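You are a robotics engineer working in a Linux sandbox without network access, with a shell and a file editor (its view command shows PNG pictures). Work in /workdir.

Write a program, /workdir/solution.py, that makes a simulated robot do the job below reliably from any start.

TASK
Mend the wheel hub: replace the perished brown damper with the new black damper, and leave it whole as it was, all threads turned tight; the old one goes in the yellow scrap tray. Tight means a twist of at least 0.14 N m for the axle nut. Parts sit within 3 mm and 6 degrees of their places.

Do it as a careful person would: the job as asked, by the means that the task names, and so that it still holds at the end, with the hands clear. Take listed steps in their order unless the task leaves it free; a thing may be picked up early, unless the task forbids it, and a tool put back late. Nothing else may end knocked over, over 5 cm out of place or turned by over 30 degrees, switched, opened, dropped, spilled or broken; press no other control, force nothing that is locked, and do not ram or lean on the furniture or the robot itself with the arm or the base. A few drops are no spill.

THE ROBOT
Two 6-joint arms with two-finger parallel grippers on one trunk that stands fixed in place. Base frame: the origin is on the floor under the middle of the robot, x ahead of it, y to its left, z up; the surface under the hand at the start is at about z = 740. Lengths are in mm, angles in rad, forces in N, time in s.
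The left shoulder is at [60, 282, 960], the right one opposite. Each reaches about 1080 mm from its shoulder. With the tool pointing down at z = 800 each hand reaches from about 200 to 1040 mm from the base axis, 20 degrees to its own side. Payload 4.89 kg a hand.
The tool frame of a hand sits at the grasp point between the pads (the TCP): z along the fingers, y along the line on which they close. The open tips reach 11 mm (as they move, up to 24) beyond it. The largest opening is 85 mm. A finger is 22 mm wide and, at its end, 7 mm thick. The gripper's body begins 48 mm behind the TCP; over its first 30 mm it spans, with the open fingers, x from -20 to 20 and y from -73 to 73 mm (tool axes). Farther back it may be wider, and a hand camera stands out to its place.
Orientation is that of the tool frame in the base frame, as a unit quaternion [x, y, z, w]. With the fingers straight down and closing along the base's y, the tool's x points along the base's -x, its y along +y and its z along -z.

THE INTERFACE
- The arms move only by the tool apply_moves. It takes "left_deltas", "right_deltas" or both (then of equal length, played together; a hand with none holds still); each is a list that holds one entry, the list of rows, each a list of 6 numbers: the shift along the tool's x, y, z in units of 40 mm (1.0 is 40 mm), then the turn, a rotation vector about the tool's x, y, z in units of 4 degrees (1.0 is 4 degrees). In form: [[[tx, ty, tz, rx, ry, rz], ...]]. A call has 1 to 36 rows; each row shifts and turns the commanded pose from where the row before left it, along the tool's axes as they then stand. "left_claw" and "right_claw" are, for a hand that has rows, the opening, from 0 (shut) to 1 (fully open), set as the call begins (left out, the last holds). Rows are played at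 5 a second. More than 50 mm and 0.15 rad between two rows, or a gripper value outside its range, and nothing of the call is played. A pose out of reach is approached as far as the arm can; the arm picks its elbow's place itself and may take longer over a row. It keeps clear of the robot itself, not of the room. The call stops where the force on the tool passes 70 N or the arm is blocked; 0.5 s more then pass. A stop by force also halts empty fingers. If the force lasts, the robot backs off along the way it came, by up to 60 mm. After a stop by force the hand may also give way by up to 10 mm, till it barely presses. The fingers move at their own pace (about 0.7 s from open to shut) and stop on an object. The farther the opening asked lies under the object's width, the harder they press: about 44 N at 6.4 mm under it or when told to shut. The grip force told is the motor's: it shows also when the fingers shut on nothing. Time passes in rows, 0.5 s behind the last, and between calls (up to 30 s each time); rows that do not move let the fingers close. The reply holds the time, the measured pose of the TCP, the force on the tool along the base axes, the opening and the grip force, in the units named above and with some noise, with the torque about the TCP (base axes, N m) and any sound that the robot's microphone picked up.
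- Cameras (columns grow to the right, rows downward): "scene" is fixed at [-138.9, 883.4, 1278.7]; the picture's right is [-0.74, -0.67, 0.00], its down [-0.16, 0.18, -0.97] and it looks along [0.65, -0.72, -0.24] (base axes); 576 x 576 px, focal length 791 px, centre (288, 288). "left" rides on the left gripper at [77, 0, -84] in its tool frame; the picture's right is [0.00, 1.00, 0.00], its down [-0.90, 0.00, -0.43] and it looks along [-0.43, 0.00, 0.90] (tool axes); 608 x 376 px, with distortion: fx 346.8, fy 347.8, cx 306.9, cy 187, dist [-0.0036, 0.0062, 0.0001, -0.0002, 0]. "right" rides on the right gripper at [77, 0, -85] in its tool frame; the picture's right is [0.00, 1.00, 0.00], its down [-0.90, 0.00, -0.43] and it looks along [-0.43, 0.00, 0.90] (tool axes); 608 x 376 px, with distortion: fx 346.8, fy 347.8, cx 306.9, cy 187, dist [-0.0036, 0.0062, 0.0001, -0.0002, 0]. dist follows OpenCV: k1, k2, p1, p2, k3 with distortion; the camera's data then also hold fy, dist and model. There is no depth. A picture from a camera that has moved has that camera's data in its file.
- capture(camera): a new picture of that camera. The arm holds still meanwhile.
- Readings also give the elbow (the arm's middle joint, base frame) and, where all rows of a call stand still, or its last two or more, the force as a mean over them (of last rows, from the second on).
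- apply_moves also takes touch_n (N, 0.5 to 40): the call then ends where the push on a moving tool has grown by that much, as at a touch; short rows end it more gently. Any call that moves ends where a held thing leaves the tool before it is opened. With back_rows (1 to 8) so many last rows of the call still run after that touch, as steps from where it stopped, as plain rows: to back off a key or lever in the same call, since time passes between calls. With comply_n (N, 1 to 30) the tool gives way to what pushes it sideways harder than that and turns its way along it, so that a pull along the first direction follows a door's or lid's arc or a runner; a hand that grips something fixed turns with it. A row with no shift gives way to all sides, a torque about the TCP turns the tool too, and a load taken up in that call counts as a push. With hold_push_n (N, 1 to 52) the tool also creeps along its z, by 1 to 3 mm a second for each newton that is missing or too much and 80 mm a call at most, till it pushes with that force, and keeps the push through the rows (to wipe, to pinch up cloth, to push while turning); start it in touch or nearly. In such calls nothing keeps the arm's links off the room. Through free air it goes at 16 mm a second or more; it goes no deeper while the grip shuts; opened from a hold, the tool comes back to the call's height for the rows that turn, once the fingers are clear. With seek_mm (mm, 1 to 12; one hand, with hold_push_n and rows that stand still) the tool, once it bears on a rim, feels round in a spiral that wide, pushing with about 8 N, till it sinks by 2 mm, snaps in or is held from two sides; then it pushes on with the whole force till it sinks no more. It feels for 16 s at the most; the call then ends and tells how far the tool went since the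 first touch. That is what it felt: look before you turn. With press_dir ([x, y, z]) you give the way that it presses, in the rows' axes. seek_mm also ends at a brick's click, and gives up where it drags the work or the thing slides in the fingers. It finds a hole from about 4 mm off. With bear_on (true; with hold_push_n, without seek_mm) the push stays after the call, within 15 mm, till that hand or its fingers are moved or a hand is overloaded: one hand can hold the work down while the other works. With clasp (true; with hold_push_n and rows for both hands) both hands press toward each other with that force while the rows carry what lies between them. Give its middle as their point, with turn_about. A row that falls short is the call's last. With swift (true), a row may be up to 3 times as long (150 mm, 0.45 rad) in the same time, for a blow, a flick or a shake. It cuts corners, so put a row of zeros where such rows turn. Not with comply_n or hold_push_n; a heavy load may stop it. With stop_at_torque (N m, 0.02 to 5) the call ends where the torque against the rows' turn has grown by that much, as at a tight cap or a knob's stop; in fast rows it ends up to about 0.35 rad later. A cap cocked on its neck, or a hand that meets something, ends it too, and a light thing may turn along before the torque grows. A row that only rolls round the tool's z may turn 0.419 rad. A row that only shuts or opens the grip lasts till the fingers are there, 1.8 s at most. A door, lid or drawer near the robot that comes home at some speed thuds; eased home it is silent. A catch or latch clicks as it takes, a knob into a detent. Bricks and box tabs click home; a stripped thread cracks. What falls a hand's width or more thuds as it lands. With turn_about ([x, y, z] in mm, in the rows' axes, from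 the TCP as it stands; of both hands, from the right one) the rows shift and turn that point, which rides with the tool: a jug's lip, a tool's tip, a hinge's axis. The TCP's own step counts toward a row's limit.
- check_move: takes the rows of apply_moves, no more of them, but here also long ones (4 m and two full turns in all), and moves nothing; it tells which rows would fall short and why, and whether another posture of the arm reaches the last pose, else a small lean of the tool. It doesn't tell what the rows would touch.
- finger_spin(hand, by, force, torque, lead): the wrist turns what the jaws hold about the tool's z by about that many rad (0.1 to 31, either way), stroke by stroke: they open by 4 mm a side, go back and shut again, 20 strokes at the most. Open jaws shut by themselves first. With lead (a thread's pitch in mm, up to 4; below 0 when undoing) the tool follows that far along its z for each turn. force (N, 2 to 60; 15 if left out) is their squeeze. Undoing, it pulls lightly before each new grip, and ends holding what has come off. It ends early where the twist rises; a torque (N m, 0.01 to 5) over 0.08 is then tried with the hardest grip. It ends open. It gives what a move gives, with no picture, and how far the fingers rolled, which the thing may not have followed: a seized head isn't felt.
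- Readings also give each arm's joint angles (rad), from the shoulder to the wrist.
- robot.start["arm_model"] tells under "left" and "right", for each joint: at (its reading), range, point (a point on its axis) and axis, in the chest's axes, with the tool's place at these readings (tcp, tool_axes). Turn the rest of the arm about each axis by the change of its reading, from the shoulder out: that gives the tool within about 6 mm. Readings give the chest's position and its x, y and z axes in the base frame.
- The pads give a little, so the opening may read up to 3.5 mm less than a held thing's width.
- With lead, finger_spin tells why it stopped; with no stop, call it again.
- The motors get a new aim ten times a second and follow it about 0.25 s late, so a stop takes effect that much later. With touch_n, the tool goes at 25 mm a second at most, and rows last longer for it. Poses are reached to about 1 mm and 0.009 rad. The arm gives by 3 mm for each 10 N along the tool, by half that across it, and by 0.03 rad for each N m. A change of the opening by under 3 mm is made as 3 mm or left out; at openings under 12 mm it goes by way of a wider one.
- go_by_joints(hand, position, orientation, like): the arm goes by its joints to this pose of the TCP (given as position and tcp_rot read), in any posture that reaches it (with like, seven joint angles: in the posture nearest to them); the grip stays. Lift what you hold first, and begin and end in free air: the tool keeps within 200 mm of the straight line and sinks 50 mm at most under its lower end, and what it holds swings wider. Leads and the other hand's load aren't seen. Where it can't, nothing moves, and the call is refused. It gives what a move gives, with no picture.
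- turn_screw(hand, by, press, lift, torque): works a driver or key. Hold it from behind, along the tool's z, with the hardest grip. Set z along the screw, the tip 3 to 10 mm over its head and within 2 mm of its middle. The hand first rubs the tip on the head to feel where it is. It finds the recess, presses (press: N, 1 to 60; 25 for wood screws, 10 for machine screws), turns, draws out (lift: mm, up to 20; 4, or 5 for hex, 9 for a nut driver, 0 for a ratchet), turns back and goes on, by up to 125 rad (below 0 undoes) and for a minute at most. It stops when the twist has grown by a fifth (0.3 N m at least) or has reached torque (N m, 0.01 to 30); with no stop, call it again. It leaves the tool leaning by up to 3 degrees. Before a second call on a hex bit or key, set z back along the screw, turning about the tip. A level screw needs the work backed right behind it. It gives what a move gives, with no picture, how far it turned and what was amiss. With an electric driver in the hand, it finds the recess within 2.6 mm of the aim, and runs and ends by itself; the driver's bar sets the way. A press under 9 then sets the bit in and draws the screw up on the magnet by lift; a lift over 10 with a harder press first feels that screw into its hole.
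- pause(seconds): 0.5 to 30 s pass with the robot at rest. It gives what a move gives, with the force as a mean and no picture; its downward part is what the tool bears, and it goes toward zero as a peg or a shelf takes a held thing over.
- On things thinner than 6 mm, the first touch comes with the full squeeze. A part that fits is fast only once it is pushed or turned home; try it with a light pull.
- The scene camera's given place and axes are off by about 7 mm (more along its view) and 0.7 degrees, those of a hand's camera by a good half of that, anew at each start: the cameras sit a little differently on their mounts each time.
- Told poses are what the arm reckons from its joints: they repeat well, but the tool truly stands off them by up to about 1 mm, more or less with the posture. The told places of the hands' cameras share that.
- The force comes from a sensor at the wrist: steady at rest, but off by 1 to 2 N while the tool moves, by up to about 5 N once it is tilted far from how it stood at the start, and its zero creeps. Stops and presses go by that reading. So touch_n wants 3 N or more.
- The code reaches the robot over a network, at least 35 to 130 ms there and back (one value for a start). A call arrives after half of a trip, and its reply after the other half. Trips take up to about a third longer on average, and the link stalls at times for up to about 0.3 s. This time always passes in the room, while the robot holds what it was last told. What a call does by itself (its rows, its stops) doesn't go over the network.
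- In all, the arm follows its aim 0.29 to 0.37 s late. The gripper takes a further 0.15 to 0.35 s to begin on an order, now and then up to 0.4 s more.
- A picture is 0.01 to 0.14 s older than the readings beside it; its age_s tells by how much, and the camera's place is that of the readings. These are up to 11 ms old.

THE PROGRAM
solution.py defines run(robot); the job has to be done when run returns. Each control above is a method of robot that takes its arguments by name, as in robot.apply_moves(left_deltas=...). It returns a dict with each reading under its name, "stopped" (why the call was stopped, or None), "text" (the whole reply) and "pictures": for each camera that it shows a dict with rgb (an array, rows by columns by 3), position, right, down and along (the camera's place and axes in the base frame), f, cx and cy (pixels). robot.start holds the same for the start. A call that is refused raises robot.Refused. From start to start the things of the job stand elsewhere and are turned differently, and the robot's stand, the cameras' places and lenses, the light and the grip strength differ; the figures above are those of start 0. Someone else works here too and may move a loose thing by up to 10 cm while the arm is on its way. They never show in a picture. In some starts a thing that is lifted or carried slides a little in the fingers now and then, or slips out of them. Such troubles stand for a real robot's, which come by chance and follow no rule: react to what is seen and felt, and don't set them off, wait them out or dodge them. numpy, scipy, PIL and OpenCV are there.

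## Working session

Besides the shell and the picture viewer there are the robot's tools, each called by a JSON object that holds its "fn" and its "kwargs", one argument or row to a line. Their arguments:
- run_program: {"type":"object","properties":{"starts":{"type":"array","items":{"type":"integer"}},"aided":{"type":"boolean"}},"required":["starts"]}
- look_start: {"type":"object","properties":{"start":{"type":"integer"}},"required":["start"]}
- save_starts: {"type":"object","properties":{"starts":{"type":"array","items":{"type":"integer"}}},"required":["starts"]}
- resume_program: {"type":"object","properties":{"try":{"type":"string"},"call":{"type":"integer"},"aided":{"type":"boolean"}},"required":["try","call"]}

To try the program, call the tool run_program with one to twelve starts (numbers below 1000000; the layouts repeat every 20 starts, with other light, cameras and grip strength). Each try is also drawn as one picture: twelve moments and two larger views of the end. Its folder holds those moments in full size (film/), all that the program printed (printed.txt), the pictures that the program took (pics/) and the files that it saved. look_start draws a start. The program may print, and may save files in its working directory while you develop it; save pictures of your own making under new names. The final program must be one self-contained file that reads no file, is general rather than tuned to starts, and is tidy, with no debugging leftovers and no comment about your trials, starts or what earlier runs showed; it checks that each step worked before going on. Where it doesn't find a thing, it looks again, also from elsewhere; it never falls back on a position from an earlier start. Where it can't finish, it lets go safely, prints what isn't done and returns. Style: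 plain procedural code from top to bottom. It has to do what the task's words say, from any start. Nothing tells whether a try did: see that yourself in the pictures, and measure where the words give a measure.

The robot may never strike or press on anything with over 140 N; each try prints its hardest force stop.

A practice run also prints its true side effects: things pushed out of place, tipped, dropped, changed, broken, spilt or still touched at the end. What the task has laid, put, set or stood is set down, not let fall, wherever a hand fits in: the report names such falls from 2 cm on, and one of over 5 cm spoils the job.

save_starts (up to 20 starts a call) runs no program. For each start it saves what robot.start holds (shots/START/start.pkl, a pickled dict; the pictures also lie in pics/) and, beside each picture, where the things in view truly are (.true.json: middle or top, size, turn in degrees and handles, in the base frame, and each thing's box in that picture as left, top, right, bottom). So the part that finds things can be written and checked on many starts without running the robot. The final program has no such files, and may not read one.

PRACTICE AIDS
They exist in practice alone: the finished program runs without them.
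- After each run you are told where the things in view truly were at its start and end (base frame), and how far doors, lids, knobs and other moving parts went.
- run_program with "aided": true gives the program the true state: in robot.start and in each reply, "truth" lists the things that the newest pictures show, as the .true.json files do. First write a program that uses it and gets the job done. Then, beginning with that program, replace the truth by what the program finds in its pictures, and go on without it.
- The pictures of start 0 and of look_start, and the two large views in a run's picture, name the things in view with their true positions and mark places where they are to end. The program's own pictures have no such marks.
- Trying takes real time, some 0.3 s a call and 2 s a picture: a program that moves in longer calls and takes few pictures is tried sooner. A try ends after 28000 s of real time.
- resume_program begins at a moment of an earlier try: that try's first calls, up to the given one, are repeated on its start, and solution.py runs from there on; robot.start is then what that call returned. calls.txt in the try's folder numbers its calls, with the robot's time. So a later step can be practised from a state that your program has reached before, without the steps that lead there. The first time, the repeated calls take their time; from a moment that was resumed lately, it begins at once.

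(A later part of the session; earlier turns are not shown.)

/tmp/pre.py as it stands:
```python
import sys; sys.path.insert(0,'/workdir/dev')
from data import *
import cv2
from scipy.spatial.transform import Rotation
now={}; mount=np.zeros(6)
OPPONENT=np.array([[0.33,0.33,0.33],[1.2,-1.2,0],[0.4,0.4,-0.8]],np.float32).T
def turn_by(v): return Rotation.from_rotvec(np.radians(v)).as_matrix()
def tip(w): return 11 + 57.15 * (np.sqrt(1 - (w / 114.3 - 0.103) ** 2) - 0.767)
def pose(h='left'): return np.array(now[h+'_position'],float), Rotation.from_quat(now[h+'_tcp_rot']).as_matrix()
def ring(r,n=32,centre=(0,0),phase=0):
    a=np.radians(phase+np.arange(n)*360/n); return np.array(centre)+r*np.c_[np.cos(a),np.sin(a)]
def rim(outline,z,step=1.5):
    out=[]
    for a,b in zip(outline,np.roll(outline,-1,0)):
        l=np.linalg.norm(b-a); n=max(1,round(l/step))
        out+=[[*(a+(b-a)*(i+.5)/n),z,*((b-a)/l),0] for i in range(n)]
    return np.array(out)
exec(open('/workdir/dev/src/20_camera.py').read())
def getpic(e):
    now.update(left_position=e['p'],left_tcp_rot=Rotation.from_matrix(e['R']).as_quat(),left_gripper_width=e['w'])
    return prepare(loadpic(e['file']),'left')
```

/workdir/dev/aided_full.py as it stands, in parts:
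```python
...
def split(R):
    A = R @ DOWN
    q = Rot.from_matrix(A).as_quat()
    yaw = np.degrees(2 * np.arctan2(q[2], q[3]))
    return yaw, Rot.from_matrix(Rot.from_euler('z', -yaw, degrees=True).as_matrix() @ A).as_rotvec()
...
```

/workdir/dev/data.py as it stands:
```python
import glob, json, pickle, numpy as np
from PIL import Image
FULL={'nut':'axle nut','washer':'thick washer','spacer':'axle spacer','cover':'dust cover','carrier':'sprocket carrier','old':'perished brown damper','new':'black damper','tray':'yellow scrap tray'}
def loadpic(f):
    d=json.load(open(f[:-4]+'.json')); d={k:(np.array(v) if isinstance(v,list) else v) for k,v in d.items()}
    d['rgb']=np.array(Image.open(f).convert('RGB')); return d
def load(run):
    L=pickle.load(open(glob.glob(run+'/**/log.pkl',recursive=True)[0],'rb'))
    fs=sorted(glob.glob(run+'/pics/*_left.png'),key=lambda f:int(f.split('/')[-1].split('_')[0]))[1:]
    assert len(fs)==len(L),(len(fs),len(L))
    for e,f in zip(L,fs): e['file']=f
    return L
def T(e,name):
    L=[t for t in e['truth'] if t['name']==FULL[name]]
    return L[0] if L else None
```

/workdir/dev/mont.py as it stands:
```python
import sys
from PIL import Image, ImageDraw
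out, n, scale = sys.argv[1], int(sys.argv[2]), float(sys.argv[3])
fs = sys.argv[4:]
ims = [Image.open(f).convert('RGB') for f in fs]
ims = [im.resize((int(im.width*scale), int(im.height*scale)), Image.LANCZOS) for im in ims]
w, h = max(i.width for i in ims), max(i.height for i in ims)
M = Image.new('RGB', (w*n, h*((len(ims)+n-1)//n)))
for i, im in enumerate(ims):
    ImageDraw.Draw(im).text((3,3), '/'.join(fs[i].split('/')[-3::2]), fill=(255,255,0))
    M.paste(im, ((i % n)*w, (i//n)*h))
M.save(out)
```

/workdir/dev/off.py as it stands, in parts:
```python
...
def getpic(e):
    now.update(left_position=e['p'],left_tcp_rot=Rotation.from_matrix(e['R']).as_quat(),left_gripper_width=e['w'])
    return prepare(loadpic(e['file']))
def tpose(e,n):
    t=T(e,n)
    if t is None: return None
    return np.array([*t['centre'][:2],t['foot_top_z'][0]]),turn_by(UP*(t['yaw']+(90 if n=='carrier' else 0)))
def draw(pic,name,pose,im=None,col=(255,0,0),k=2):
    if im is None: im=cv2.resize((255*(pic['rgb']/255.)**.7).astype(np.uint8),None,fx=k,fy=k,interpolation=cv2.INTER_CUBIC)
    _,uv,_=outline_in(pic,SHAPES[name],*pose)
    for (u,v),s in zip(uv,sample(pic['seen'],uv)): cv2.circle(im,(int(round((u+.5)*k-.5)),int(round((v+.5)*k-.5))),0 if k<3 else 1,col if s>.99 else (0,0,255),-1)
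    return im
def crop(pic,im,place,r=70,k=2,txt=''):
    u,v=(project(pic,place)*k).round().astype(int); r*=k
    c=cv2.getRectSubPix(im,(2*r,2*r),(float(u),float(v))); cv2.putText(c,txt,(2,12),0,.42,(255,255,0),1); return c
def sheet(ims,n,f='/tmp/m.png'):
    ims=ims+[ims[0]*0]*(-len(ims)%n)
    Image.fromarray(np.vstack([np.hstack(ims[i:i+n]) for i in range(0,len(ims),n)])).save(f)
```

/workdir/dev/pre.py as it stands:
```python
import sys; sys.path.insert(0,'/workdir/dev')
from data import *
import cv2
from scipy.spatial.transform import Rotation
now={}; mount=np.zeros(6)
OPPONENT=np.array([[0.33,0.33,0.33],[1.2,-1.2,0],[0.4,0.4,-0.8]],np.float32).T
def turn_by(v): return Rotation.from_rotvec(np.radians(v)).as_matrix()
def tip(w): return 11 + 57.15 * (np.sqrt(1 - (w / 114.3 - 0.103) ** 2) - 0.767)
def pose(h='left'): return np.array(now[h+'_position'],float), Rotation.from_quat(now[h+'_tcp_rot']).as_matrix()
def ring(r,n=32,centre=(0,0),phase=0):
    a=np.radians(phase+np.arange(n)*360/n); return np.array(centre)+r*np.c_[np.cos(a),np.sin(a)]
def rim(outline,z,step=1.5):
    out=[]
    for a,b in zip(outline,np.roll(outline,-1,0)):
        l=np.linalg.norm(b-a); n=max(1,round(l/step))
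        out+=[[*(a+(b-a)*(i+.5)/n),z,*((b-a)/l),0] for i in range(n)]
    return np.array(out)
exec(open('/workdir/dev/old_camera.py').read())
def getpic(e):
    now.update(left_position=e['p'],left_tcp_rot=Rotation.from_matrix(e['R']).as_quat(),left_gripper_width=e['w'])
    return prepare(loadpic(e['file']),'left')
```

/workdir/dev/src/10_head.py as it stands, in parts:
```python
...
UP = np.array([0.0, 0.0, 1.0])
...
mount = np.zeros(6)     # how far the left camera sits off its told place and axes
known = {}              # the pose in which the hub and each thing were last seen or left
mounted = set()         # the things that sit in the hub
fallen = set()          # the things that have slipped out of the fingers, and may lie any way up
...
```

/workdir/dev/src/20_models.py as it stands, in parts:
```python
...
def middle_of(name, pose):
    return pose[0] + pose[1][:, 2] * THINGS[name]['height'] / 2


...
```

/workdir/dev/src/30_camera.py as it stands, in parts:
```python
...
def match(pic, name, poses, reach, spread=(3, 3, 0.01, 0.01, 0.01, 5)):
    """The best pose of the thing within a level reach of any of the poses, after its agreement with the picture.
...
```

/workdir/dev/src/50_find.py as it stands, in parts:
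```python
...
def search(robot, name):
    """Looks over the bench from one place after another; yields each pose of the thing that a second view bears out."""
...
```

View /workdir/runs/012_start4/film.png

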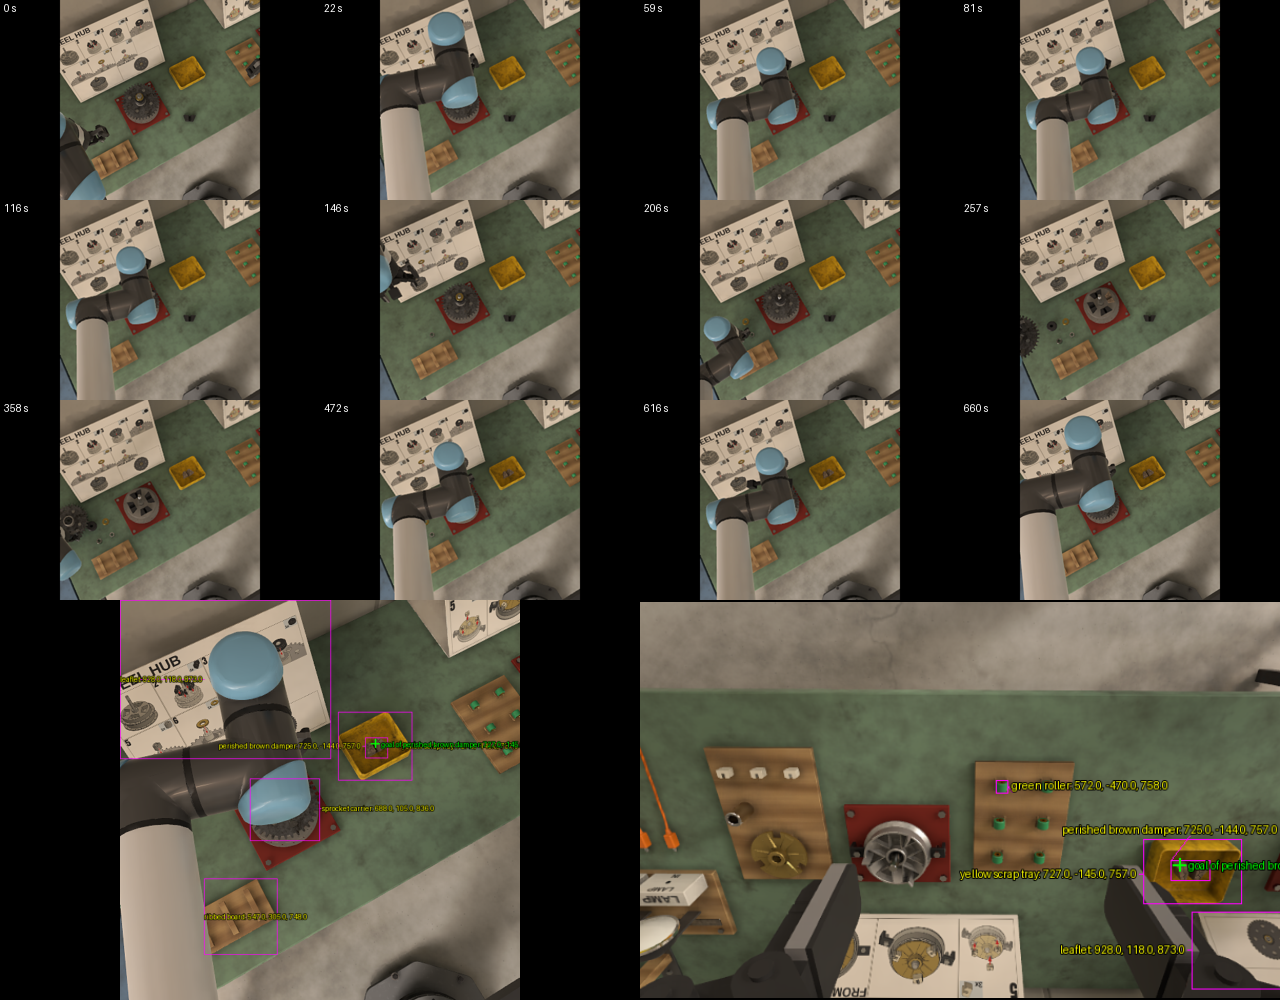

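```bash
cd /workdir && cp solution.py dev/v1_shim.py && grep -n "put_in_hub\|match" runs/012_start17/log.txt | awk '$2>285 && $2<330' | cut -c1-210 | sed 's/bring>//' | head -40
```

```text
232: 292.4    match new damper 0.63 [496.4 109.4 740. ] y-117.3 t0.0 T[495.0, 110.0] z740.0 y-118 t0 (0.0s)
234: 297.4 put_in_hub>carry>move [new damper] p[492.4 103.6 965. ] y63 w49.3 g40 F[0.3, 0.0, -0.1] Mz0.00 T[496.0, 110.0] z926.0 y-117 t0 
235: 298.9 put_in_hub>carry>move [new damper] p[488.4 258.9 964.9] y90 w49.3 g40 F[0.8, -0.3, 0.3] Mz-0.01 T[488.0, 266.0] z925.0 y-90 t1 
236: 300.2 put_in_hub>carry>move [new damper] p[487.8 258.  881.5] y90 w49.3 g39 F[0.7, 0.1, 0.7] Mz0.00 T[487.0, 266.0] z842.0 y-90 t0 
237: 300.2 PIC 39 put_in_hub>check_grip new damper
238: 300.2    match new damper 0.57 [488.5 265.2 842.3] y-89.1 t0.3 T[487.0, 266.0] z842.0 y-90 t0 (0.0s)
239: 300.2    match new damper 0.66 [488.3 267.9 838.8] y-89.4 t0.6 T[487.0, 266.0] z842.0 y-90 t0 (0.2s)
240: 301.8 put_in_hub>aim>move [new damper] p[487.8 257.1 865.7] y90 w49.3 g40 F[0.5, 0.0, 0.9] Mz0.01 T[487.0, 265.0] z826.0 y-90 t0 
241: 303.7 put_in_hub>lower>shift [new damper] p[487.5 256.9 857.4] y90 w49.3 g39 F[0.7, -0.1, 1.4] Mz0.00 T[487.0, 265.0] z818.0 y-90 t0 stopped in row 6 (left hand): the force on the tool changed by as 
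242: 309.8 put_in_hub>feel_home [new damper] p[486.4 259.1 841.4] y90 w49.3 g40 F[1.0, 0.8, 1.6] Mz0.01 T[486.0, 267.0] z802.0 y-90 t0 the left tool went since the first touch: [-1.2, 2.1, -16.0]; stopped
243: 311.1 put_in_hub>let_go>grip [new damper] p[486.4 259.1 841.4] y90 w61.6 g0 F[1.0, 0.4, 0.3] Mz0.01 T[486.0, 267.0] z802.0 y-90 t0 
244: 312.2 put_in_hub>let_go>shift [new damper] p[486.2 259.1 881.1] y90 w61.6 g0 F[0.5, 0.1, -0.2] Mz-0.02 T[486.0, 267.0] z802.0 y-90 t0 
256: 322.7    match carrier 0.71 [479.4 617.9 740. ] y-0.5 t0.0 T[478.0, 618.0] z740.0 y-91 t0 (0.0s)
258: 327.8 put_in_hub>carry>move [carrier] p[478.8 618.5 981.9] y-0 w41.9 g40 F[0.4, -0.1, -7.0] Mz-0.01 T[477.0, 618.0] z925.0 y-91 t0 
```

{"fn": "run_program", "kwargs": {
  "starts": [20,21,22,23,25,26,27,28,29,30,32,33],
  "aided": true
}}

```text
start 20: the program ran to its end; ended at 568 s after 365 calls; force stops 0; side effects: none; picture: runs/013_start20/film.png
truly, at the start (base frame, mm): black damper middle [596.0, -42.0, 753.0], turned 70.0 degrees; sprocket carrier middle [737.0, 55.0, 836.0], turned -90.0 degrees; dust cover middle [737.0, 55.0, 867.0], turned -90.0 degrees; axle spacer middle [737.0, 55.0, 882.0], turned -90.0 degrees; thick washer middle [737.0, 55.0, 893.0], turned -90.0 degrees; axle nut middle [737.0, 55.0, 900.0], turned -90.0 degrees; hub scrap top [698.0, -185.0, 744.0], turned -19.0 degrees; yellow scrap tray middle [698.0, -185.0, 757.0], turned -19.0 degrees; ribbed board middle [597.0, 255.0, 748.0], turned -90.0 degrees
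truly, at the end (base frame, mm): sprocket carrier middle [737.0, 56.0, 836.0], turned -90.0 degrees; dust cover middle [737.0, 55.0, 867.0], turned -75.0 degrees; axle spacer middle [737.0, 55.0, 882.0], turned -90.0 degrees; thick washer middle [737.0, 56.0, 893.0], turned -91.0 degrees; axle nut middle [737.0, 55.0, 900.0], turned 58.0 degrees; perished brown damper middle [696.0, -184.0, 757.0], turned -110.0 degrees; hub scrap top [698.0, -185.0, 744.0], turned -19.0 degrees; leaflet middle [954.0, 77.0, 873.0], turned -93.0 degrees; yellow scrap tray middle [698.0, -185.0, 757.0], turned -19.0 degrees; ribbed board middle [597.0, 255.0, 748.0], turned -90.0 degrees
The hub is mended and its nut is tight.
t 568.0 233 search tray; 264 search new damper; twist 0.26

start 21: the program ran to its end; ended at 595 s after 391 calls; force stops 0; side effects: none; picture: runs/013_start21/film.png
truly, at the start (base frame, mm): black damper middle [309.0, 96.0, 753.0], turned 145.0 degrees; sprocket carrier middle [487.0, 205.0, 836.0], turned -90.0 degrees; dust cover middle [487.0, 205.0, 867.0], turned -90.0 degrees; axle spacer middle [487.0, 205.0, 882.0], turned -90.0 degrees; thick washer middle [487.0, 205.0, 893.0], turned -90.0 degrees; axle nut middle [487.0, 205.0, 900.0], turned -90.0 degrees; hub scrap top [515.0, 25.0, 744.0], turned -176.0 degrees; yellow scrap tray middle [515.0, 25.0, 757.0], turned -176.0 degrees; leaflet middle [722.0, 276.0, 873.0], turned -89.0 degrees
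truly, at the end (base frame, mm): sprocket carrier middle [486.0, 205.0, 836.0], turned -90.0 degrees; dust cover middle [488.0, 205.0, 867.0], turned -85.0 degrees; axle spacer middle [487.0, 205.0, 882.0], turned -82.0 degrees; thick washer middle [488.0, 206.0, 893.0], turned -81.0 degrees; axle nut middle [487.0, 205.0, 900.0], turned 58.0 degrees; perished brown damper middle [515.0, 23.0, 757.0], turned 94.0 degrees; hub scrap top [515.0, 25.0, 744.0], turned -176.0 degrees; leaflet middle [722.0, 276.0, 873.0], turned -89.0 degrees; yellow scrap tray middle [515.0, 25.0, 757.0], turned -176.0 degrees; ribbed board middle [347.0, 405.0, 748.0], turned -90.0 degrees; green roller middle [437.0, -370.0, 758.0], turned -90.0 degrees
The hub is mended and its nut is tight.
t 594.7 180 SLIP spacer [ -0.   0. 212.] T[487.0, 205.0] z873.0 y-93 t0; 181 search spacer; 254 search tray; 292 search new damper; 370 SLIP cover [ 30. 223. 108.] T[527.0, 431.0] z740.0 y-86 t0; 371 search cover; twist 0.26

start 22: the program ran to its end; ended at 604 s after 374 calls; force stops 0; side effects: none; picture: runs/013_start22/film.png
truly, at the start (base frame, mm): black damper middle [287.0, 210.0, 753.0], turned 114.0 degrees; sprocket carrier middle [437.0, 305.0, 836.0], turned -90.0 degrees; dust cover middle [437.0, 305.0, 867.0], turned -90.0 degrees; axle spacer middle [437.0, 305.0, 882.0], turned -90.0 degrees; thick washer middle [437.0, 305.0, 893.0], turned -90.0 degrees; axle nut middle [437.0, 305.0, 900.0], turned -90.0 degrees; hub scrap top [459.0, 136.0, 744.0], turned -92.0 degrees; yellow scrap tray middle [459.0, 136.0, 757.0], turned -92.0 degrees; leaflet middle [671.0, 336.0, 873.0], turned -90.0 degrees; ribbed board middle [297.0, 505.0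, 748.0], turned -90.0 degrees; green roller middle [452.0, -200.0, 758.0], turned -90.0 degrees
truly, at the end (base frame, mm): sprocket carrier middle [438.0, 305.0, 836.0], turned -90.0 degrees; dust cover middle [437.0, 305.0, 867.0], turned -121.0 degrees; axle spacer middle [437.0, 305.0, 882.0], turned -90.0 degrees; thick washer middle [436.0, 305.0, 893.0], turned -107.0 degrees; axle nut middle [437.0, 305.0, 900.0], turned 179.0 degrees; perished brown damper middle [457.0, 136.0, 757.0], turned 178.0 degrees; hub scrap top [459.0, 136.0, 744.0], turned -91.0 degrees; leaflet middle [671.0, 336.0, 873.0], turned -90.0 degrees; yellow scrap tray middle [459.0, 136.0, 757.0], turned -91.0 degrees; ribbed board middle [297.0, 505.0, 748.0], turned -90.0 degrees; ramp plate middle [449.0, -635.0, 764.0], turned -65.0 degrees; leaflet middle [686.0, -435.0, 873.0], turned -90.0 degrees; white slide middle [302.0, -585.0, 757.0], turned 0.0 degrees
The hub is mended and its nut is tight.
t 603.6 248 search tray; 285 search new damper; 317 feel_home new damper; twist 0.26

start 23: the program ran to its end; ended at 642 s after 390 calls; force stops 0; side effects: none; picture: runs/013_start23/film.png
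truly, at the start (base frame, mm): black damper middle [373.0, 115.0, 753.0], turned 30.0 degrees; sprocket carrier middle [537.0, 255.0, 836.0], turned -90.0 degrees; dust cover middle [537.0, 255.0, 867.0], turned -90.0 degrees; axle spacer middle [537.0, 255.0, 882.0], turned -90.0 degrees; thick washer middle [537.0, 255.0, 893.0], turned -90.0 degrees; axle nut middle [537.0, 255.0, 900.0], turned -90.0 degrees; hub scrap top [577.0, 5.0, 744.0], turned -90.0 degrees; ribbed board middle [397.0, 455.0, 748.0], turned -90.0 degrees; leaflet middle [757.0, 370.0, 873.0], turned -91.0 degrees; yellow scrap tray middle [577.0, 5.0, 757.0], turned -90.0 degrees
truly, at the end (base frame, mm): sprocket carrier middle [538.0, 255.0, 836.0], turned -90.0 degrees; dust cover middle [537.0, 256.0, 867.0], turned -128.0 degrees; axle spacer middle [538.0, 255.0, 882.0], turned -83.0 degrees; thick washer middle [537.0, 255.0, 893.0], turned -90.0 degrees; axle nut middle [537.0, 255.0, 900.0], turned -165.0 degrees; perished brown damper middle [576.0, 7.0, 757.0], turned -180.0 degrees; hub scrap top [577.0, 5.0, 744.0], turned -90.0 degrees; leaflet middle [757.0, 370.0, 873.0], turned -91.0 degrees; ribbed board middle [397.0, 455.0, 748.0], turned -90.0 degrees; yellow scrap tray middle [577.0, 5.0, 757.0], turned -90.0 degrees; white slide middle [402.0, -635.0, 757.0], turned 0.0 degrees
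The hub is mended and its nut is tight.
t 641.8 134 SLIP nut [-45. 165. 211.] T[496.0, 404.0] z740.0 y-171 t0; 135 search nut; 236 SLIP carrier [ -0.  -0. 243.] T[537.0, 255.0] z811.0 y-90 t0; 237 search carrier; 299 search tray; 334 search new damper; twist 0.25

start 25: the program ran to its end; ended at 588 s after 353 calls; force stops 0; side effects: none; picture: runs/013_start25/film.png
truly, at the start (base frame, mm): black damper middle [611.0, -160.0, 753.0], turned 63.0 degrees; sprocket carrier middle [687.0, 105.0, 836.0], turned -90.0 degrees; dust cover middle [687.0, 105.0, 867.0], turned -90.0 degrees; axle spacer middle [687.0, 105.0, 882.0], turned -90.0 degrees; thick washer middle [687.0, 105.0, 893.0], turned -90.0 degrees; axle nut middle [687.0, 105.0, 900.0], turned -90.0 degrees; hub scrap top [606.0, -54.0, 744.0], turned 1.0 degrees; ribbed board middle [547.0, 305.0, 748.0], turned -90.0 degrees; yellow scrap tray middle [606.0, -54.0, 757.0], turned 1.0 degrees; leaflet middle [928.0, 217.0, 873.0], turned -88.0 degrees
truly, at the end (base frame, mm): sprocket carrier middle [687.0, 106.0, 836.0], turned -90.0 degrees; dust cover middle [687.0, 105.0, 867.0], turned -75.0 degrees; axle spacer middle [687.0, 104.0, 882.0], turned -89.0 degrees; thick washer middle [687.0, 105.0, 893.0], turned -91.0 degrees; axle nut middle [687.0, 105.0, 900.0], turned 14.0 degrees; perished brown damper middle [603.0, -57.0, 757.0], turned 91.0 degrees; hub scrap top [606.0, -54.0, 744.0], turned 1.0 degrees; leaflet middle [928.0, 217.0, 873.0], turned -88.0 degrees; yellow scrap tray middle [606.0, -54.0, 757.0], turned 1.0 degrees; ribbed board middle [547.0, 305.0, 748.0], turned -90.0 degrees; green roller middle [572.0, -470.0, 758.0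], turned -90.0 degrees
The hub is mended and its nut is tight.
t 587.9 244 search tray; 283 search new damper; 318 feel_home new damper; twist 0.24

start 26: the program ran to its end; ended at 565 s after 356 calls; force stops 0; side effects: none; picture: runs/013_start26/film.png
truly, at the start (base frame, mm): black damper middle [574.0, -162.0, 753.0], turned -153.0 degrees; sprocket carrier middle [637.0, 55.0, 836.0], turned -90.0 degrees; dust cover middle [637.0, 55.0, 867.0], turned -90.0 degrees; axle spacer middle [637.0, 55.0, 882.0], turned -90.0 degrees; thick washer middle [637.0, 55.0, 893.0], turned -90.0 degrees; axle nut middle [637.0, 55.0, 900.0], turned -90.0 degrees; hub scrap top [452.0, -49.0, 744.0], turned -86.0 degrees; green roller middle [587.0, -450.0, 758.0], turned -90.0 degrees; green roller middle [652.0, -450.0, 758.0], turned -90.0 degrees; ribbed board middle [497.0, 255.0, 748.0], turned -90.0 degrees; green roller middle [522.0, -450.0, 758.0], turned -90.0 degrees; roller board middle [587.0, -485.0, 746.0], turned -90.0 degrees; green roller middle [587.0, -520.0, 758.0], turned -90.0 degrees; green roller middle [652.0, -520.0, 758.0], turned -90.0 degrees; yellow scrap tray middle [452.0, -49.0, 757.0], turned -86.0 degrees; green roller middle [522.0, -520.0, 758.0], turned -90.0 degrees
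truly, at the end (base frame, mm): sprocket carrier middle [637.0, 55.0, 836.0], turned -90.0 degrees; dust cover middle [637.0, 55.0, 867.0], turned -74.0 degrees; axle spacer middle [637.0, 55.0, 882.0], turned -92.0 degrees; thick washer middle [637.0, 55.0, 893.0], turned -45.0 degrees; axle nut middle [637.0, 55.0, 900.0], turned 60.0 degrees; perished brown damper middle [452.0, -48.0, 757.0], turned -176.0 degrees; hub scrap top [452.0, -49.0, 744.0], turned -86.0 degrees; leaflet middle [872.0, 164.0, 873.0], turned -91.0 degrees; yellow scrap tray middle [452.0, -49.0, 757.0], turned -86.0 degrees; ribbed board middle [497.0, 255.0, 748.0], turned -90.0 degrees; green roller middle [522.0, -520.0, 758.0], turned -90.0 degrees; green roller middle [522.0, -450.0, 758.0], turned -90.0 degrees
The hub is mended and its nut is tight.
t 565.3 152 SLIP washer [ 20. 165.  44.] T[658.0, 219.0] z740.0 y-45 t0; 153 search washer; 238 search tray; 272 search new damper; twist 0.28

start 27: the program ran to its end; ended at 574 s after 365 calls; force stops 0; side effects: none; picture: runs/013_start27/film.png
truly, at the start (base frame, mm): black damper middle [449.0, -12.0, 753.0], turned -59.0 degrees; black damper middle [637.0, 193.0, 815.0], turned 90.0 degrees; black damper middle [599.0, 155.0, 815.0], turned -180.0 degrees; sprocket carrier middle [637.0, 155.0, 836.0], turned -90.0 degrees; dust cover middle [637.0, 155.0, 867.0], turned -90.0 degrees; axle spacer middle [637.0, 155.0, 882.0], turned -90.0 degrees; thick washer middle [637.0, 155.0, 893.0], turned -90.0 degrees; axle nut middle [637.0, 155.0, 900.0], turned -90.0 degrees; hub scrap top [677.0, -95.0, 744.0], turned -90.0 degrees; green roller middle [522.0, -350.0, 758.0], turned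 -90.0 degrees; yellow scrap tray middle [677.0, -95.0, 757.0], turned -90.0 degrees; green roller middle [587.0, -350.0, 758.0], turned -90.0 degrees
truly, at the end (base frame, mm): black damper middle [637.0, 193.0, 815.0], turned 90.0 degrees; black damper middle [599.0, 155.0, 815.0], turned 180.0 degrees; sprocket carrier middle [637.0, 154.0, 836.0], turned -90.0 degrees; dust cover middle [637.0, 155.0, 867.0], turned -120.0 degrees; axle spacer middle [637.0, 156.0, 882.0], turned -90.0 degrees; thick washer middle [637.0, 155.0, 893.0], turned -90.0 degrees; axle nut middle [637.0, 155.0, 900.0], turned -4.0 degrees; perished brown damper middle [675.0, -95.0, 757.0], turned -180.0 degrees; hub scrap top [677.0, -95.0, 744.0], turned -90.0 degrees; leaflet middle [857.0, 259.0, 873.0], turned -83.0 degrees; ribbed board middle [497.0, 355.0, 748.0], turned -90.0 degrees; yellow scrap tray middle [677.0, -95.0, 757.0], turned -90.0 degrees; green roller middle [522.0, -420.0, 758.0], turned -90.0 degrees
The hub is mended and its nut is tight.
t 574.4 245 search tray; 279 search new damper; 308 feel_home new damper; twist 0.29

start 28: the program ran to its end; ended at 261 s after 164 calls; force stops 0; side effects: none; picture: runs/013_start28/film.png
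truly, at the start (base frame, mm): black damper middle [307.0, -97.0, 753.0], turned 128.0 degrees; sprocket carrier middle [437.0, 205.0, 836.0], turned -90.0 degrees; dust cover middle [437.0, 205.0, 867.0], turned -90.0 degrees; axle spacer middle [437.0, 205.0, 882.0], turned -90.0 degrees; thick washer middle [437.0, 205.0, 893.0], turned -90.0 degrees; axle nut middle [437.0, 205.0, 900.0], turned -90.0 degrees; hub scrap top [436.0, 1.0, 744.0], turned -10.0 degrees; leaflet middle [662.0, 325.0, 873.0], turned -91.0 degrees; yellow scrap tray middle [436.0, 1.0, 757.0], turned -10.0 degrees
truly, at the end (base frame, mm): black damper middle [307.0, -97.0, 753.0], turned 128.0 degrees; sprocket carrier middle [437.0, 205.0, 836.0], turned -90.0 degrees; dust cover middle [437.0, 205.0, 867.0], turned -90.0 degrees; axle nut middle [390.0, 369.0, 745.0], turned 0.0 degrees; hub scrap top [436.0, 1.0, 744.0], turned -10.0 degrees; yellow scrap tray middle [436.0, 1.0, 757.0], turned -10.0 degrees; green roller middle [322.0, -300.0, 758.0], turned -90.0 degrees; green roller middle [387.0, -300.0, 758.0], turned -90.0 degrees; green roller middle [452.0, -300.0, 758.0], turned -90.0 degrees; roller board middle [387.0, -335.0, 746.0], turned -90.0 degrees; leaflet middle [686.0, -535.0, 873.0], turned -90.0 degrees; green roller middle [322.0, -370.0, 758.0], turned -90.0 degrees; green roller middle [452.0, -370.0, 758.0], turned -90.0 degrees; green roller middle [387.0, -370.0, 758.0], turned -90.0 degrees
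Stopped: the spacer was not found. Not done: take off the spacer, take off the cover, take off the carrier, put the old damper in the tray, fit the new damper, fit the carrier, fit the cover, fit the spacer, fit the washer, fit the nut, tighten the nut.
t 261.3 185 SLIP spacer [-44. 221. 212.] T[429.0, 409.0] z736.0 y28 t90; 186 search spacer

start 29: the program ran to its end; ended at 628 s after 381 calls; force stops 0; side effects: none; picture: runs/013_start29/film.png
truly, at the start (base frame, mm): black damper middle [591.0, -185.0, 753.0], turned 173.0 degrees; sprocket carrier middle [787.0, 5.0, 836.0], turned -90.0 degrees; dust cover middle [787.0, 5.0, 867.0], turned -90.0 degrees; axle spacer middle [787.0, 5.0, 882.0], turned -90.0 degrees; thick washer middle [787.0, 5.0, 893.0], turned -90.0 degrees; axle nut middle [787.0, 5.0, 900.0], turned -90.0 degrees; perished brown damper middle [787.0, -33.0, 815.0], turned -90.0 degrees; hub scrap top [795.0, -181.0, 744.0], turned 44.0 degrees; green roller middle [672.0, -500.0, 758.0], turned -90.0 degrees; green roller middle [737.0, -500.0, 758.0], turned -90.0 degrees; green roller middle [672.0, -570.0, 758.0], turned -90.0 degrees; roller board middle [737.0, -535.0, 746.0], turned -90.0 degrees; green roller middle [802.0, -500.0, 758.0], turned -90.0 degrees; green roller middle [737.0, -570.0, 758.0], turned -90.0 degrees; green roller middle [802.0, -570.0, 758.0], turned -90.0 degrees; ribbed board middle [647.0, 205.0, 748.0], turned -90.0 degrees
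truly, at the end (base frame, mm): black damper middle [787.0, -33.0, 815.0], turned -90.0 degrees; sprocket carrier middle [786.0, 5.0, 836.0], turned -90.0 degrees; dust cover middle [787.0, 5.0, 867.0], turned -89.0 degrees; axle spacer middle [787.0, 5.0, 882.0], turned -90.0 degrees; thick washer middle [787.0, 5.0, 893.0], turned -141.0 degrees; axle nut middle [787.0, 5.0, 900.0], turned 53.0 degrees; perished brown damper middle [795.0, -179.0, 757.0], turned 137.0 degrees; hub scrap top [795.0, -181.0, 744.0], turned 44.0 degrees; leaflet middle [1005.0, 92.0, 873.0], turned -87.0 degrees; yellow scrap tray middle [795.0, -181.0, 757.0], turned 44.0 degrees; ribbed board middle [647.0, 205.0, 748.0], turned -90.0 degrees
The hub is mended and its nut is tight.
t 628.4 258 search tray; 295 search new damper; 316 search new damper; 351 feel_home new damper; twist 0.27

start 30: the program ran to its end; ended at 631 s after 396 calls; force stops 0; side effects: none; picture: runs/013_start30/film.png
truly, at the start (base frame, mm): black damper middle [690.0, -158.0, 753.0], turned -48.0 degrees; sprocket carrier middle [787.0, 105.0, 836.0], turned -90.0 degrees; dust cover middle [787.0, 105.0, 867.0], turned -90.0 degrees; axle spacer middle [787.0, 105.0, 882.0], turned -90.0 degrees; thick washer middle [787.0, 105.0, 893.0], turned -90.0 degrees; axle nut middle [787.0, 105.0, 900.0], turned -90.0 degrees; hub scrap top [827.0, -145.0, 744.0], turned -90.0 degrees
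truly, at the end (base frame, mm): sprocket carrier middle [787.0, 105.0, 836.0], turned -90.0 degrees; dust cover middle [787.0, 105.0, 867.0], turned -119.0 degrees; axle spacer middle [788.0, 105.0, 882.0], turned -60.0 degrees; thick washer middle [787.0, 105.0, 893.0], turned -90.0 degrees; axle nut middle [787.0, 105.0, 900.0], turned 115.0 degrees; perished brown damper middle [824.0, -147.0, 757.0], turned 174.0 degrees; hub scrap top [827.0, -145.0, 744.0], turned -90.0 degrees; leaflet middle [994.0, 147.0, 873.0], turned -89.0 degrees; ribbed board middle [647.0, 305.0, 748.0], turned -90.0 degrees; yellow scrap tray middle [827.0, -145.0, 757.0], turned -90.0 degrees
The hub is mended and its nut is tight.
t 631.4 241 search tray; 276 search new damper; 390 SLIP spacer [-47. 222. 134.] T[740.0, 326.0] z740.0 y-60 t0; 391 search spacer; 453 SLIP nut [-43. 166. 158.] T[771.0, 215.0] z740.0 y-3 t180; 454 search nut; twist 0.26

start 32: the program ran to its end; ended at 583 s after 378 calls; force stops 0; side effects: none; picture: runs/013_start32/film.png
truly, at the start (base frame, mm): black damper middle [365.0, 121.0, 753.0], turned -37.0 degrees; sprocket carrier middle [537.0, 305.0, 836.0], turned -90.0 degrees; dust cover middle [537.0, 305.0, 867.0], turned -90.0 degrees; axle spacer middle [537.0, 305.0, 882.0], turned -90.0 degrees; thick washer middle [537.0, 305.0, 893.0], turned -90.0 degrees; axle nut middle [537.0, 305.0, 900.0], turned -90.0 degrees; hub scrap top [514.0, 95.0, 744.0], turned -87.0 degrees; yellow scrap tray middle [514.0, 95.0, 757.0], turned -87.0 degrees; ribbed board middle [397.0, 505.0, 748.0], turned -90.0 degrees; green roller middle [487.0, -200.0, 758.0], turned -90.0 degrees; green roller middle [422.0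, -200.0, 758.0], turned -90.0 degrees; green roller middle [552.0, -200.0, 758.0], turned -90.0 degrees
truly, at the end (base frame, mm): sprocket carrier middle [537.0, 305.0, 836.0], turned -90.0 degrees; dust cover middle [537.0, 305.0, 867.0], turned -105.0 degrees; axle spacer middle [537.0, 305.0, 882.0], turned -92.0 degrees; thick washer middle [537.0, 305.0, 893.0], turned -91.0 degrees; axle nut middle [537.0, 305.0, 900.0], turned 179.0 degrees; perished brown damper middle [511.0, 96.0, 757.0], turned 179.0 degrees; hub scrap top [514.0, 95.0, 744.0], turned -87.0 degrees; leaflet middle [768.0, 375.0, 873.0], turned -92.0 degrees; yellow scrap tray middle [514.0, 95.0, 757.0], turned -87.0 degrees; ribbed board middle [397.0, 505.0, 748.0], turned -90.0 degrees; white slide middle [402.0, -585.0, 757.0], turned 0.0 degrees; white slide middle [402.0, -635.0, 757.0], turned 0.0 degrees
The hub is mended and its nut is tight.
t 583.4 242 search tray; 274 search new damper; twist 0.28

start 33: the program ran to its end; ended at 548 s after 363 calls; force stops 0; side effects: none; picture: runs/013_start33/film.png
truly, at the start (base frame, mm): black damper middle [280.0, 214.0, 753.0], turned -27.0 degrees; sprocket carrier middle [437.0, 255.0, 836.0], turned -90.0 degrees; dust cover middle [437.0, 255.0, 867.0], turned -90.0 degrees; axle spacer middle [437.0, 255.0, 882.0], turned -90.0 degrees; thick washer middle [437.0, 255.0, 893.0], turned -90.0 degrees; axle nut middle [437.0, 255.0, 900.0], turned -90.0 degrees; hub scrap top [305.0, -16.0, 744.0], turned 63.0 degrees; ribbed board middle [297.0, 455.0, 748.0], turned -90.0 degrees; leaflet middle [681.0, 399.0, 873.0], turned -89.0 degrees
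truly, at the end (base frame, mm): sprocket carrier middle [438.0, 255.0, 836.0], turned -90.0 degrees; dust cover middle [437.0, 255.0, 867.0], turned -75.0 degrees; axle spacer middle [437.0, 255.0, 882.0], turned -90.0 degrees; thick washer middle [438.0, 255.0, 893.0], turned -91.0 degrees; axle nut middle [437.0, 255.0, 900.0], turned 176.0 degrees; perished brown damper middle [303.0, -16.0, 757.0], turned 153.0 degrees; hub scrap top [305.0, -16.0, 744.0], turned 63.0 degrees; leaflet middle [681.0, 399.0, 873.0], turned -89.0 degrees; ribbed board middle [297.0, 455.0, 748.0], turned -90.0 degrees; yellow scrap tray middle [305.0, -16.0, 757.0], turned 63.0 degrees; leaflet middle [686.0, -485.0, 873.0], turned -90.0 degrees
The hub is mended and its nut is tight.
t 547.8 228 search tray; 262 search new damper; twist 0.34
```

```bash
cd /workdir && cat dev/off.py dev/tags.py; grep "PIC" runs/013_start28/log.txt | tail -22 | head -8; cat > dev/t_cg.py <<'E'
import re,glob,sys,numpy as np
rows={}
for d in sorted(sum([glob.glob('runs/%s_*'%a) for a in sys.argv[1:]],[])):
    L=open(d+'/log.txt').read().split('\n')
    for i,l in enumerate(L):
        if 'PIC' in l and 'check_grip' in l:
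            o=[]
            for m in L[i+1:i+3]:
                g=re.search(r'match (.*?) (\S+) \[(.*?)\] y(\S+) t(\S+) T\[(.*?)\] z(\S+) y(\S+) t(\S+)',m)
                if not g: continue
                e=np.array(g[3].split(),float)-np.array(g[6].split(',')+[g[7]],float); o.append(np.r_[float(g[2]),e]); n=g[1]
            if len(o)==2: rows.setdefault(n,[]).append(np.r_[o[0],o[1]])
np.set_printoptions(precision=2,suppress=True,linewidth=150)
for n,r in rows.items():
    r=np.array(r); print(n,len(r),'\n mean',r.mean(0),'\n sd  ',r.std(0))
E
python3 dev/t_cg.py 012 013
```

```text
import sys,glob,time; sys.path.insert(0,'/workdir/dev')
from data import *
for f in sorted(glob.glob('/workdir/dev/src/*.py')): exec(compile(open(f).read(),f,'exec'))
np.set_printoptions(suppress=True,linewidth=200,precision=2)
FULL.update({'old damper':FULL['old'],'new damper':FULL['new']})
def getpic(e):
    now.update(left_position=e['p'],left_tcp_rot=Rotation.from_matrix(e['R']).as_quat(),left_gripper_width=e['w'])
    return prepare(loadpic(e['file']))
def tpose(e,n):
    t=T(e,n)
    if t is None: return None
    return np.array([*t['centre'][:2],t['foot_top_z'][0]]),turn_by(UP*(t['yaw']+(90 if n=='carrier' else 0)))
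def draw(pic,name,pose,im=None,col=(255,0,0),k=2):
    if im is None: im=cv2.resize((255*(pic['rgb']/255.)**.7).astype(np.uint8),None,fx=k,fy=k,interpolation=cv2.INTER_CUBIC)
    _,uv,_=outline_in(pic,SHAPES[name],*pose)
    for (u,v),s in zip(uv,sample(pic['seen'],uv)): cv2.circle(im,(int(round((u+.5)*k-.5)),int(round((v+.5)*k-.5))),0 if k<3 else 1,col if s>.99 else (0,0,255),-1)
    return im
def crop(pic,im,place,r=70,k=2,txt=''):
    u,v=(project(pic,place)*k).round().astype(int); r*=k
    c=cv2.getRectSubPix(im,(2*r,2*r),(float(u),float(v))); cv2.putText(c,txt,(2,12),0,.42,(255,255,0),1); return c
def sheet(ims,n,f='/tmp/m.png'):
    ims=ims+[ims[0]*0]*(-len(ims)%n)
    Image.fromarray(np.vstack([np.hstack(ims[i:i+n]) for i in range(0,len(ims),n)])).save(f)
import sys,os; sys.path.insert(0,'/workdir/dev')
from data import *
# usage: tags.py ncols scale run:idx,idx ...
fs=[]
for a in sys.argv[3:]:
    r,ii=a.split(':'); L=load('/workdir/runs/'+r); fs+=[L[int(i)]['file'] for i in ii.split(',')]
os.system('python3 /workdir/dev/mont.py /tmp/m.png %s %s %s'%(sys.argv[1],sys.argv[2],' '.join(fs)))
 202.3 PIC 21 bring>locate>search>overview spacer
 205.1 PIC 22 bring>locate>search>overview spacer
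 208.9 PIC 23 bring>locate>look_closely spacer
 213.1 PIC 24 bring>locate>search>overview spacer
 215.0 PIC 25 bring>locate>search>overview spacer
 218.4 PIC 26 bring>locate>search>overview spacer
 221.2 PIC 27 bring>locate>search>overview spacer
 222.5 PIC 28 bring>locate>search>overview spacer
new damper 14 
 mean [ 0.51  0.36  0.55  0.34  0.63 -0.06  1.46 -1.84] 
 sd   [0.14 1.05 0.94 0.73 0.06 1.19 1.51 0.96]
carrier 14 
 mean [ 0.59  0.03  0.28  0.7   0.63 -0.07  0.31  0.46] 
 sd   [0.14 1.18 0.74 1.56 0.02 1.18 0.73 0.28]
cover 14 
 mean [ 0.59 -0.21  0.41  0.02  0.6  -0.05  0.44 -0.08] 
 sd   [0.02 1.37 0.71 0.33 0.02 1.37 0.71 0.35]
spacer 14 
 mean [ 0.58 -0.44  0.59  0.09  0.6   0.15  0.54 -0.42] 
 sd   [0.06 1.24 0.83 0.4  0.05 1.16 0.89 0.69]
washer 14 
 mean [ 0.74 -0.2   0.36 -0.01  0.74  0.34  0.36 -0.71] 
 sd   [0.02 1.2  0.78 0.42 0.02 1.14 0.77 0.52]
nut 14 
 mean [ 0.74 -0.26  0.14  0.14  0.74 -0.34  0.13  0.2 ] 
 sd   [0.1  1.2  0.74 0.27 0.09 1.18 0.74 0.62]
```

```bash
cd /workdir && cat dev/data.py; cat > dev/t_d.py <<'E'
exec(open('/workdir/dev/off.py').read())
def setup(e):
    mount[:]=e['mount']; known.clear(); known.update(e['known']); mounted.clear(); mounted.update(e['mounted']); fallen.clear(); fallen.update(e['fallen'])
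    return getpic(e)
ims=[]
for d in ['013_start22','013_start25','013_start27','013_start29']:
    L=load('/workdir/runs/'+d)
    for e in L:
        if e['name']=='new damper' and ('check_grip' in e['tag'] or 'take' in e['tag']):
            pic=setup(e); t=tpose(e,'new damper')
            if t is None: continue
            s,p=match(pic,'new damper',[t],3)
            s2,p2=match(pic,'new damper',[(t[0]-UP*3,t[1])],5,(3,3,3,1,1,5))
            print(d,e['tag'][-22:],'%.2f'%s,p[0]-t[0],'%.2f'%s2,p2[0]-t[0],(t[0]-e['p'])@e['R'])
            ims.append(crop(pic,draw(pic,'new damper',p,k=2),middle_of('new damper',p),85,2))
sheet(ims[:8],4)
E
cat >> dev/off.py <<'E'
def setup(e):
    mount[:]=e['mount']; known.clear(); known.update(e['known']); mounted.clear(); mounted.update(e['mounted']); fallen.clear(); fallen.update(e['fallen'])
    return getpic(e)
E
python3 dev/t_d.py
```

```text
import glob, json, pickle, numpy as np
from PIL import Image
FULL={'nut':'axle nut','washer':'thick washer','spacer':'axle spacer','cover':'dust cover','carrier':'sprocket carrier','old':'perished brown damper','new':'black damper','tray':'yellow scrap tray'}
def loadpic(f):
    d=json.load(open(f[:-4]+'.json')); d={k:(np.array(v) if isinstance(v,list) else v) for k,v in d.items()}
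    d['rgb']=np.array(Image.open(f).convert('RGB')); return d
def load(run):
    L=pickle.load(open(glob.glob(run+'/**/log.pkl',recursive=True)[0],'rb'))
    fs=sorted(glob.glob(run+'/pics/*_left.png'),key=lambda f:int(f.split('/')[-1].split('_')[0]))[1:]
    assert len(fs)==len(L),(len(fs),len(L))
    for e,f in zip(L,fs): e['file']=f
    return L
def T(e,name):
    L=[t for t in e['truth'] if t['name']==FULL[name]]
    return L[0] if L else None
013_start22 bring>take new damper 0.66 [-0.65 -0.23 -0.  ] 0.64 [-0.35 -1.4  -0.86] [-6.99  1.11 38.94]
013_start22 >check_grip new damper 0.59 [-1.52 -0.3  -0.  ] 0.62 [-1.5   2.3  -2.82] [-8.28 -0.33 38.95]
013_start25 bring>take new damper 0.51 [-0.79 -0.67 -0.  ] 0.50 [-1.87 -1.59 -1.1 ] [-7.56  0.71 38.81]
013_start25 >check_grip new damper 0.54 [-0.81 -0.19 -0.  ] 0.59 [-0.9   1.68 -1.88] [-7.3   0.92 39.16]
013_start27 bring>take new damper 0.58 [0.95 0.66 0.  ] 0.56 [ 0.05  2.36 -1.67] [-8.46  1.03 38.89]
013_start27 >check_grip new damper 0.52 [1.25 0.66 0.  ] 0.58 [ 0.83  2.65 -2.19] [-9.52 -0.07 40.57]
013_start29 bring>take new damper 0.55 [ 0.03  1.87 -0.  ] 0.75 [ 2.82  4.12 -6.01] [-1.33 59.54 38.65]
013_start29 bring>take new damper 0.63 [0.14 1.1  0.  ] 0.61 [ 1.61  0.41 -1.1 ] [-8.26 -0.55 38.92]
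013_start29 >check_grip new damper 0.49 [ 0.53  0.59 -0.  ] 0.59 [ 0.47  2.93 -2.24] [-8.26  0.1  39.79]
```

View /tmp/m.png

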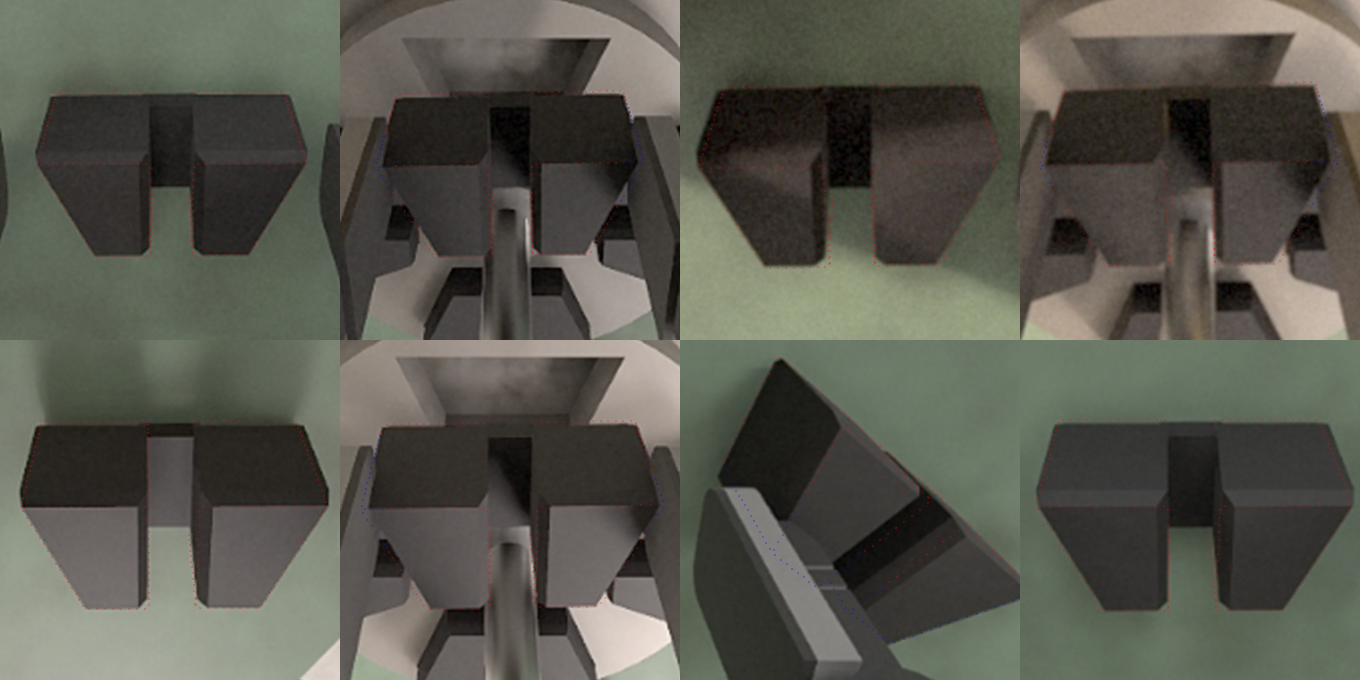

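```bash
cd /workdir && cat dev/geo.py; cat > dev/t_d2.py <<'E'
exec(open('/workdir/dev/off.py').read())
ims=[]
for d,k in [('013_start29',1),('013_start22',0),('013_start27',0)]:
    L=[e for e in load('/workdir/runs/'+d) if e['name']=='new damper' and 'take' in e['tag']]
    for e in L[:2]:
        pic=setup(e); t=tpose(e,'new damper')
        im=cv2.resize((255*(pic['rgb']/255.)**.55).astype(np.uint8),None,fx=4,fy=4,interpolation=cv2.INTER_CUBIC)
        ims.append(crop(pic,im,middle_of('new damper',t),85,4)[80:-80])
sheet(ims[:2],2)
E
python3 dev/t_d2.py
```

```text
exec(open('/workdir/dev/pre.py').read())
def gfit(items, guess, spread, reaches, verbose=False):
    """items: list of (pic, fn) ; fn(values)->(edges world Nx6, solids, offset)"""
    guess=np.array(guess,float); spread=np.array(spread,float); v=guess.copy()
    for reach in reaches:
        A=[np.diag(1/spread)]; B=[(guess-v)/spread]; met=[]; res=[]
        for pic,fn,idx in items:
            E,sol,off=fn(v)
            uv=project(pic,E[:,:3],off); al=project(pic,E[:,:3]+.2*E[:,3:],off)-uv
            n=al[:,::-1]*[1,-1]/(np.linalg.norm(al,axis=1)[:,None]+1e-9)
            keep=(sample(pic['seen'],uv)>.99)&~hidden(E[:,:3],camera(pic,off)[0],sol)
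            if keep.sum()<12: continue
            uv=uv[keep]; n=n[keep]
            sh,cl=match_edges(pic,uv,n,reach); w=np.sqrt(cl/(1+(3*sh/reach)**2)**2)
            J=np.zeros((len(uv),len(v)))
            for i in idx:
                u=v.copy(); u[i]+=.01; E2,_,o2=fn(u)
                J[:,i]=100*((project(pic,E2[keep,:3],o2)-uv)*n).sum(1)
            A.append(J*w[:,None]); B.append(sh*w); met.extend(cl*(abs(sh)<1.2)); res.extend(sh[cl>.5])
        v+=np.linalg.lstsq(np.vstack(A),np.concatenate(B),rcond=None)[0]
        if verbose: print(reach,v.round(2),np.mean(met).round(2))
    return v,np.mean(met),np.median(np.abs(res))
def rimn(outline,z,n):
    a=outline; b=np.roll(a,-1,0); t=(np.arange(n)+.5)/n
    P=(a[:,None]+(b-a)[:,None]*t[:,None]).reshape(-1,2); D=np.repeat((b-a)/np.linalg.norm(b-a,axis=1)[:,None],n,0)
    return np.c_[P,np.full(len(P),z),D,np.zeros(len(P))]
def only(pic,key):
    m=cv2.GaussianBlur(pic[key].astype(np.float32),(0,0),1.0)
    return dict(pic,image=np.dstack([60+100*m]*3))
```

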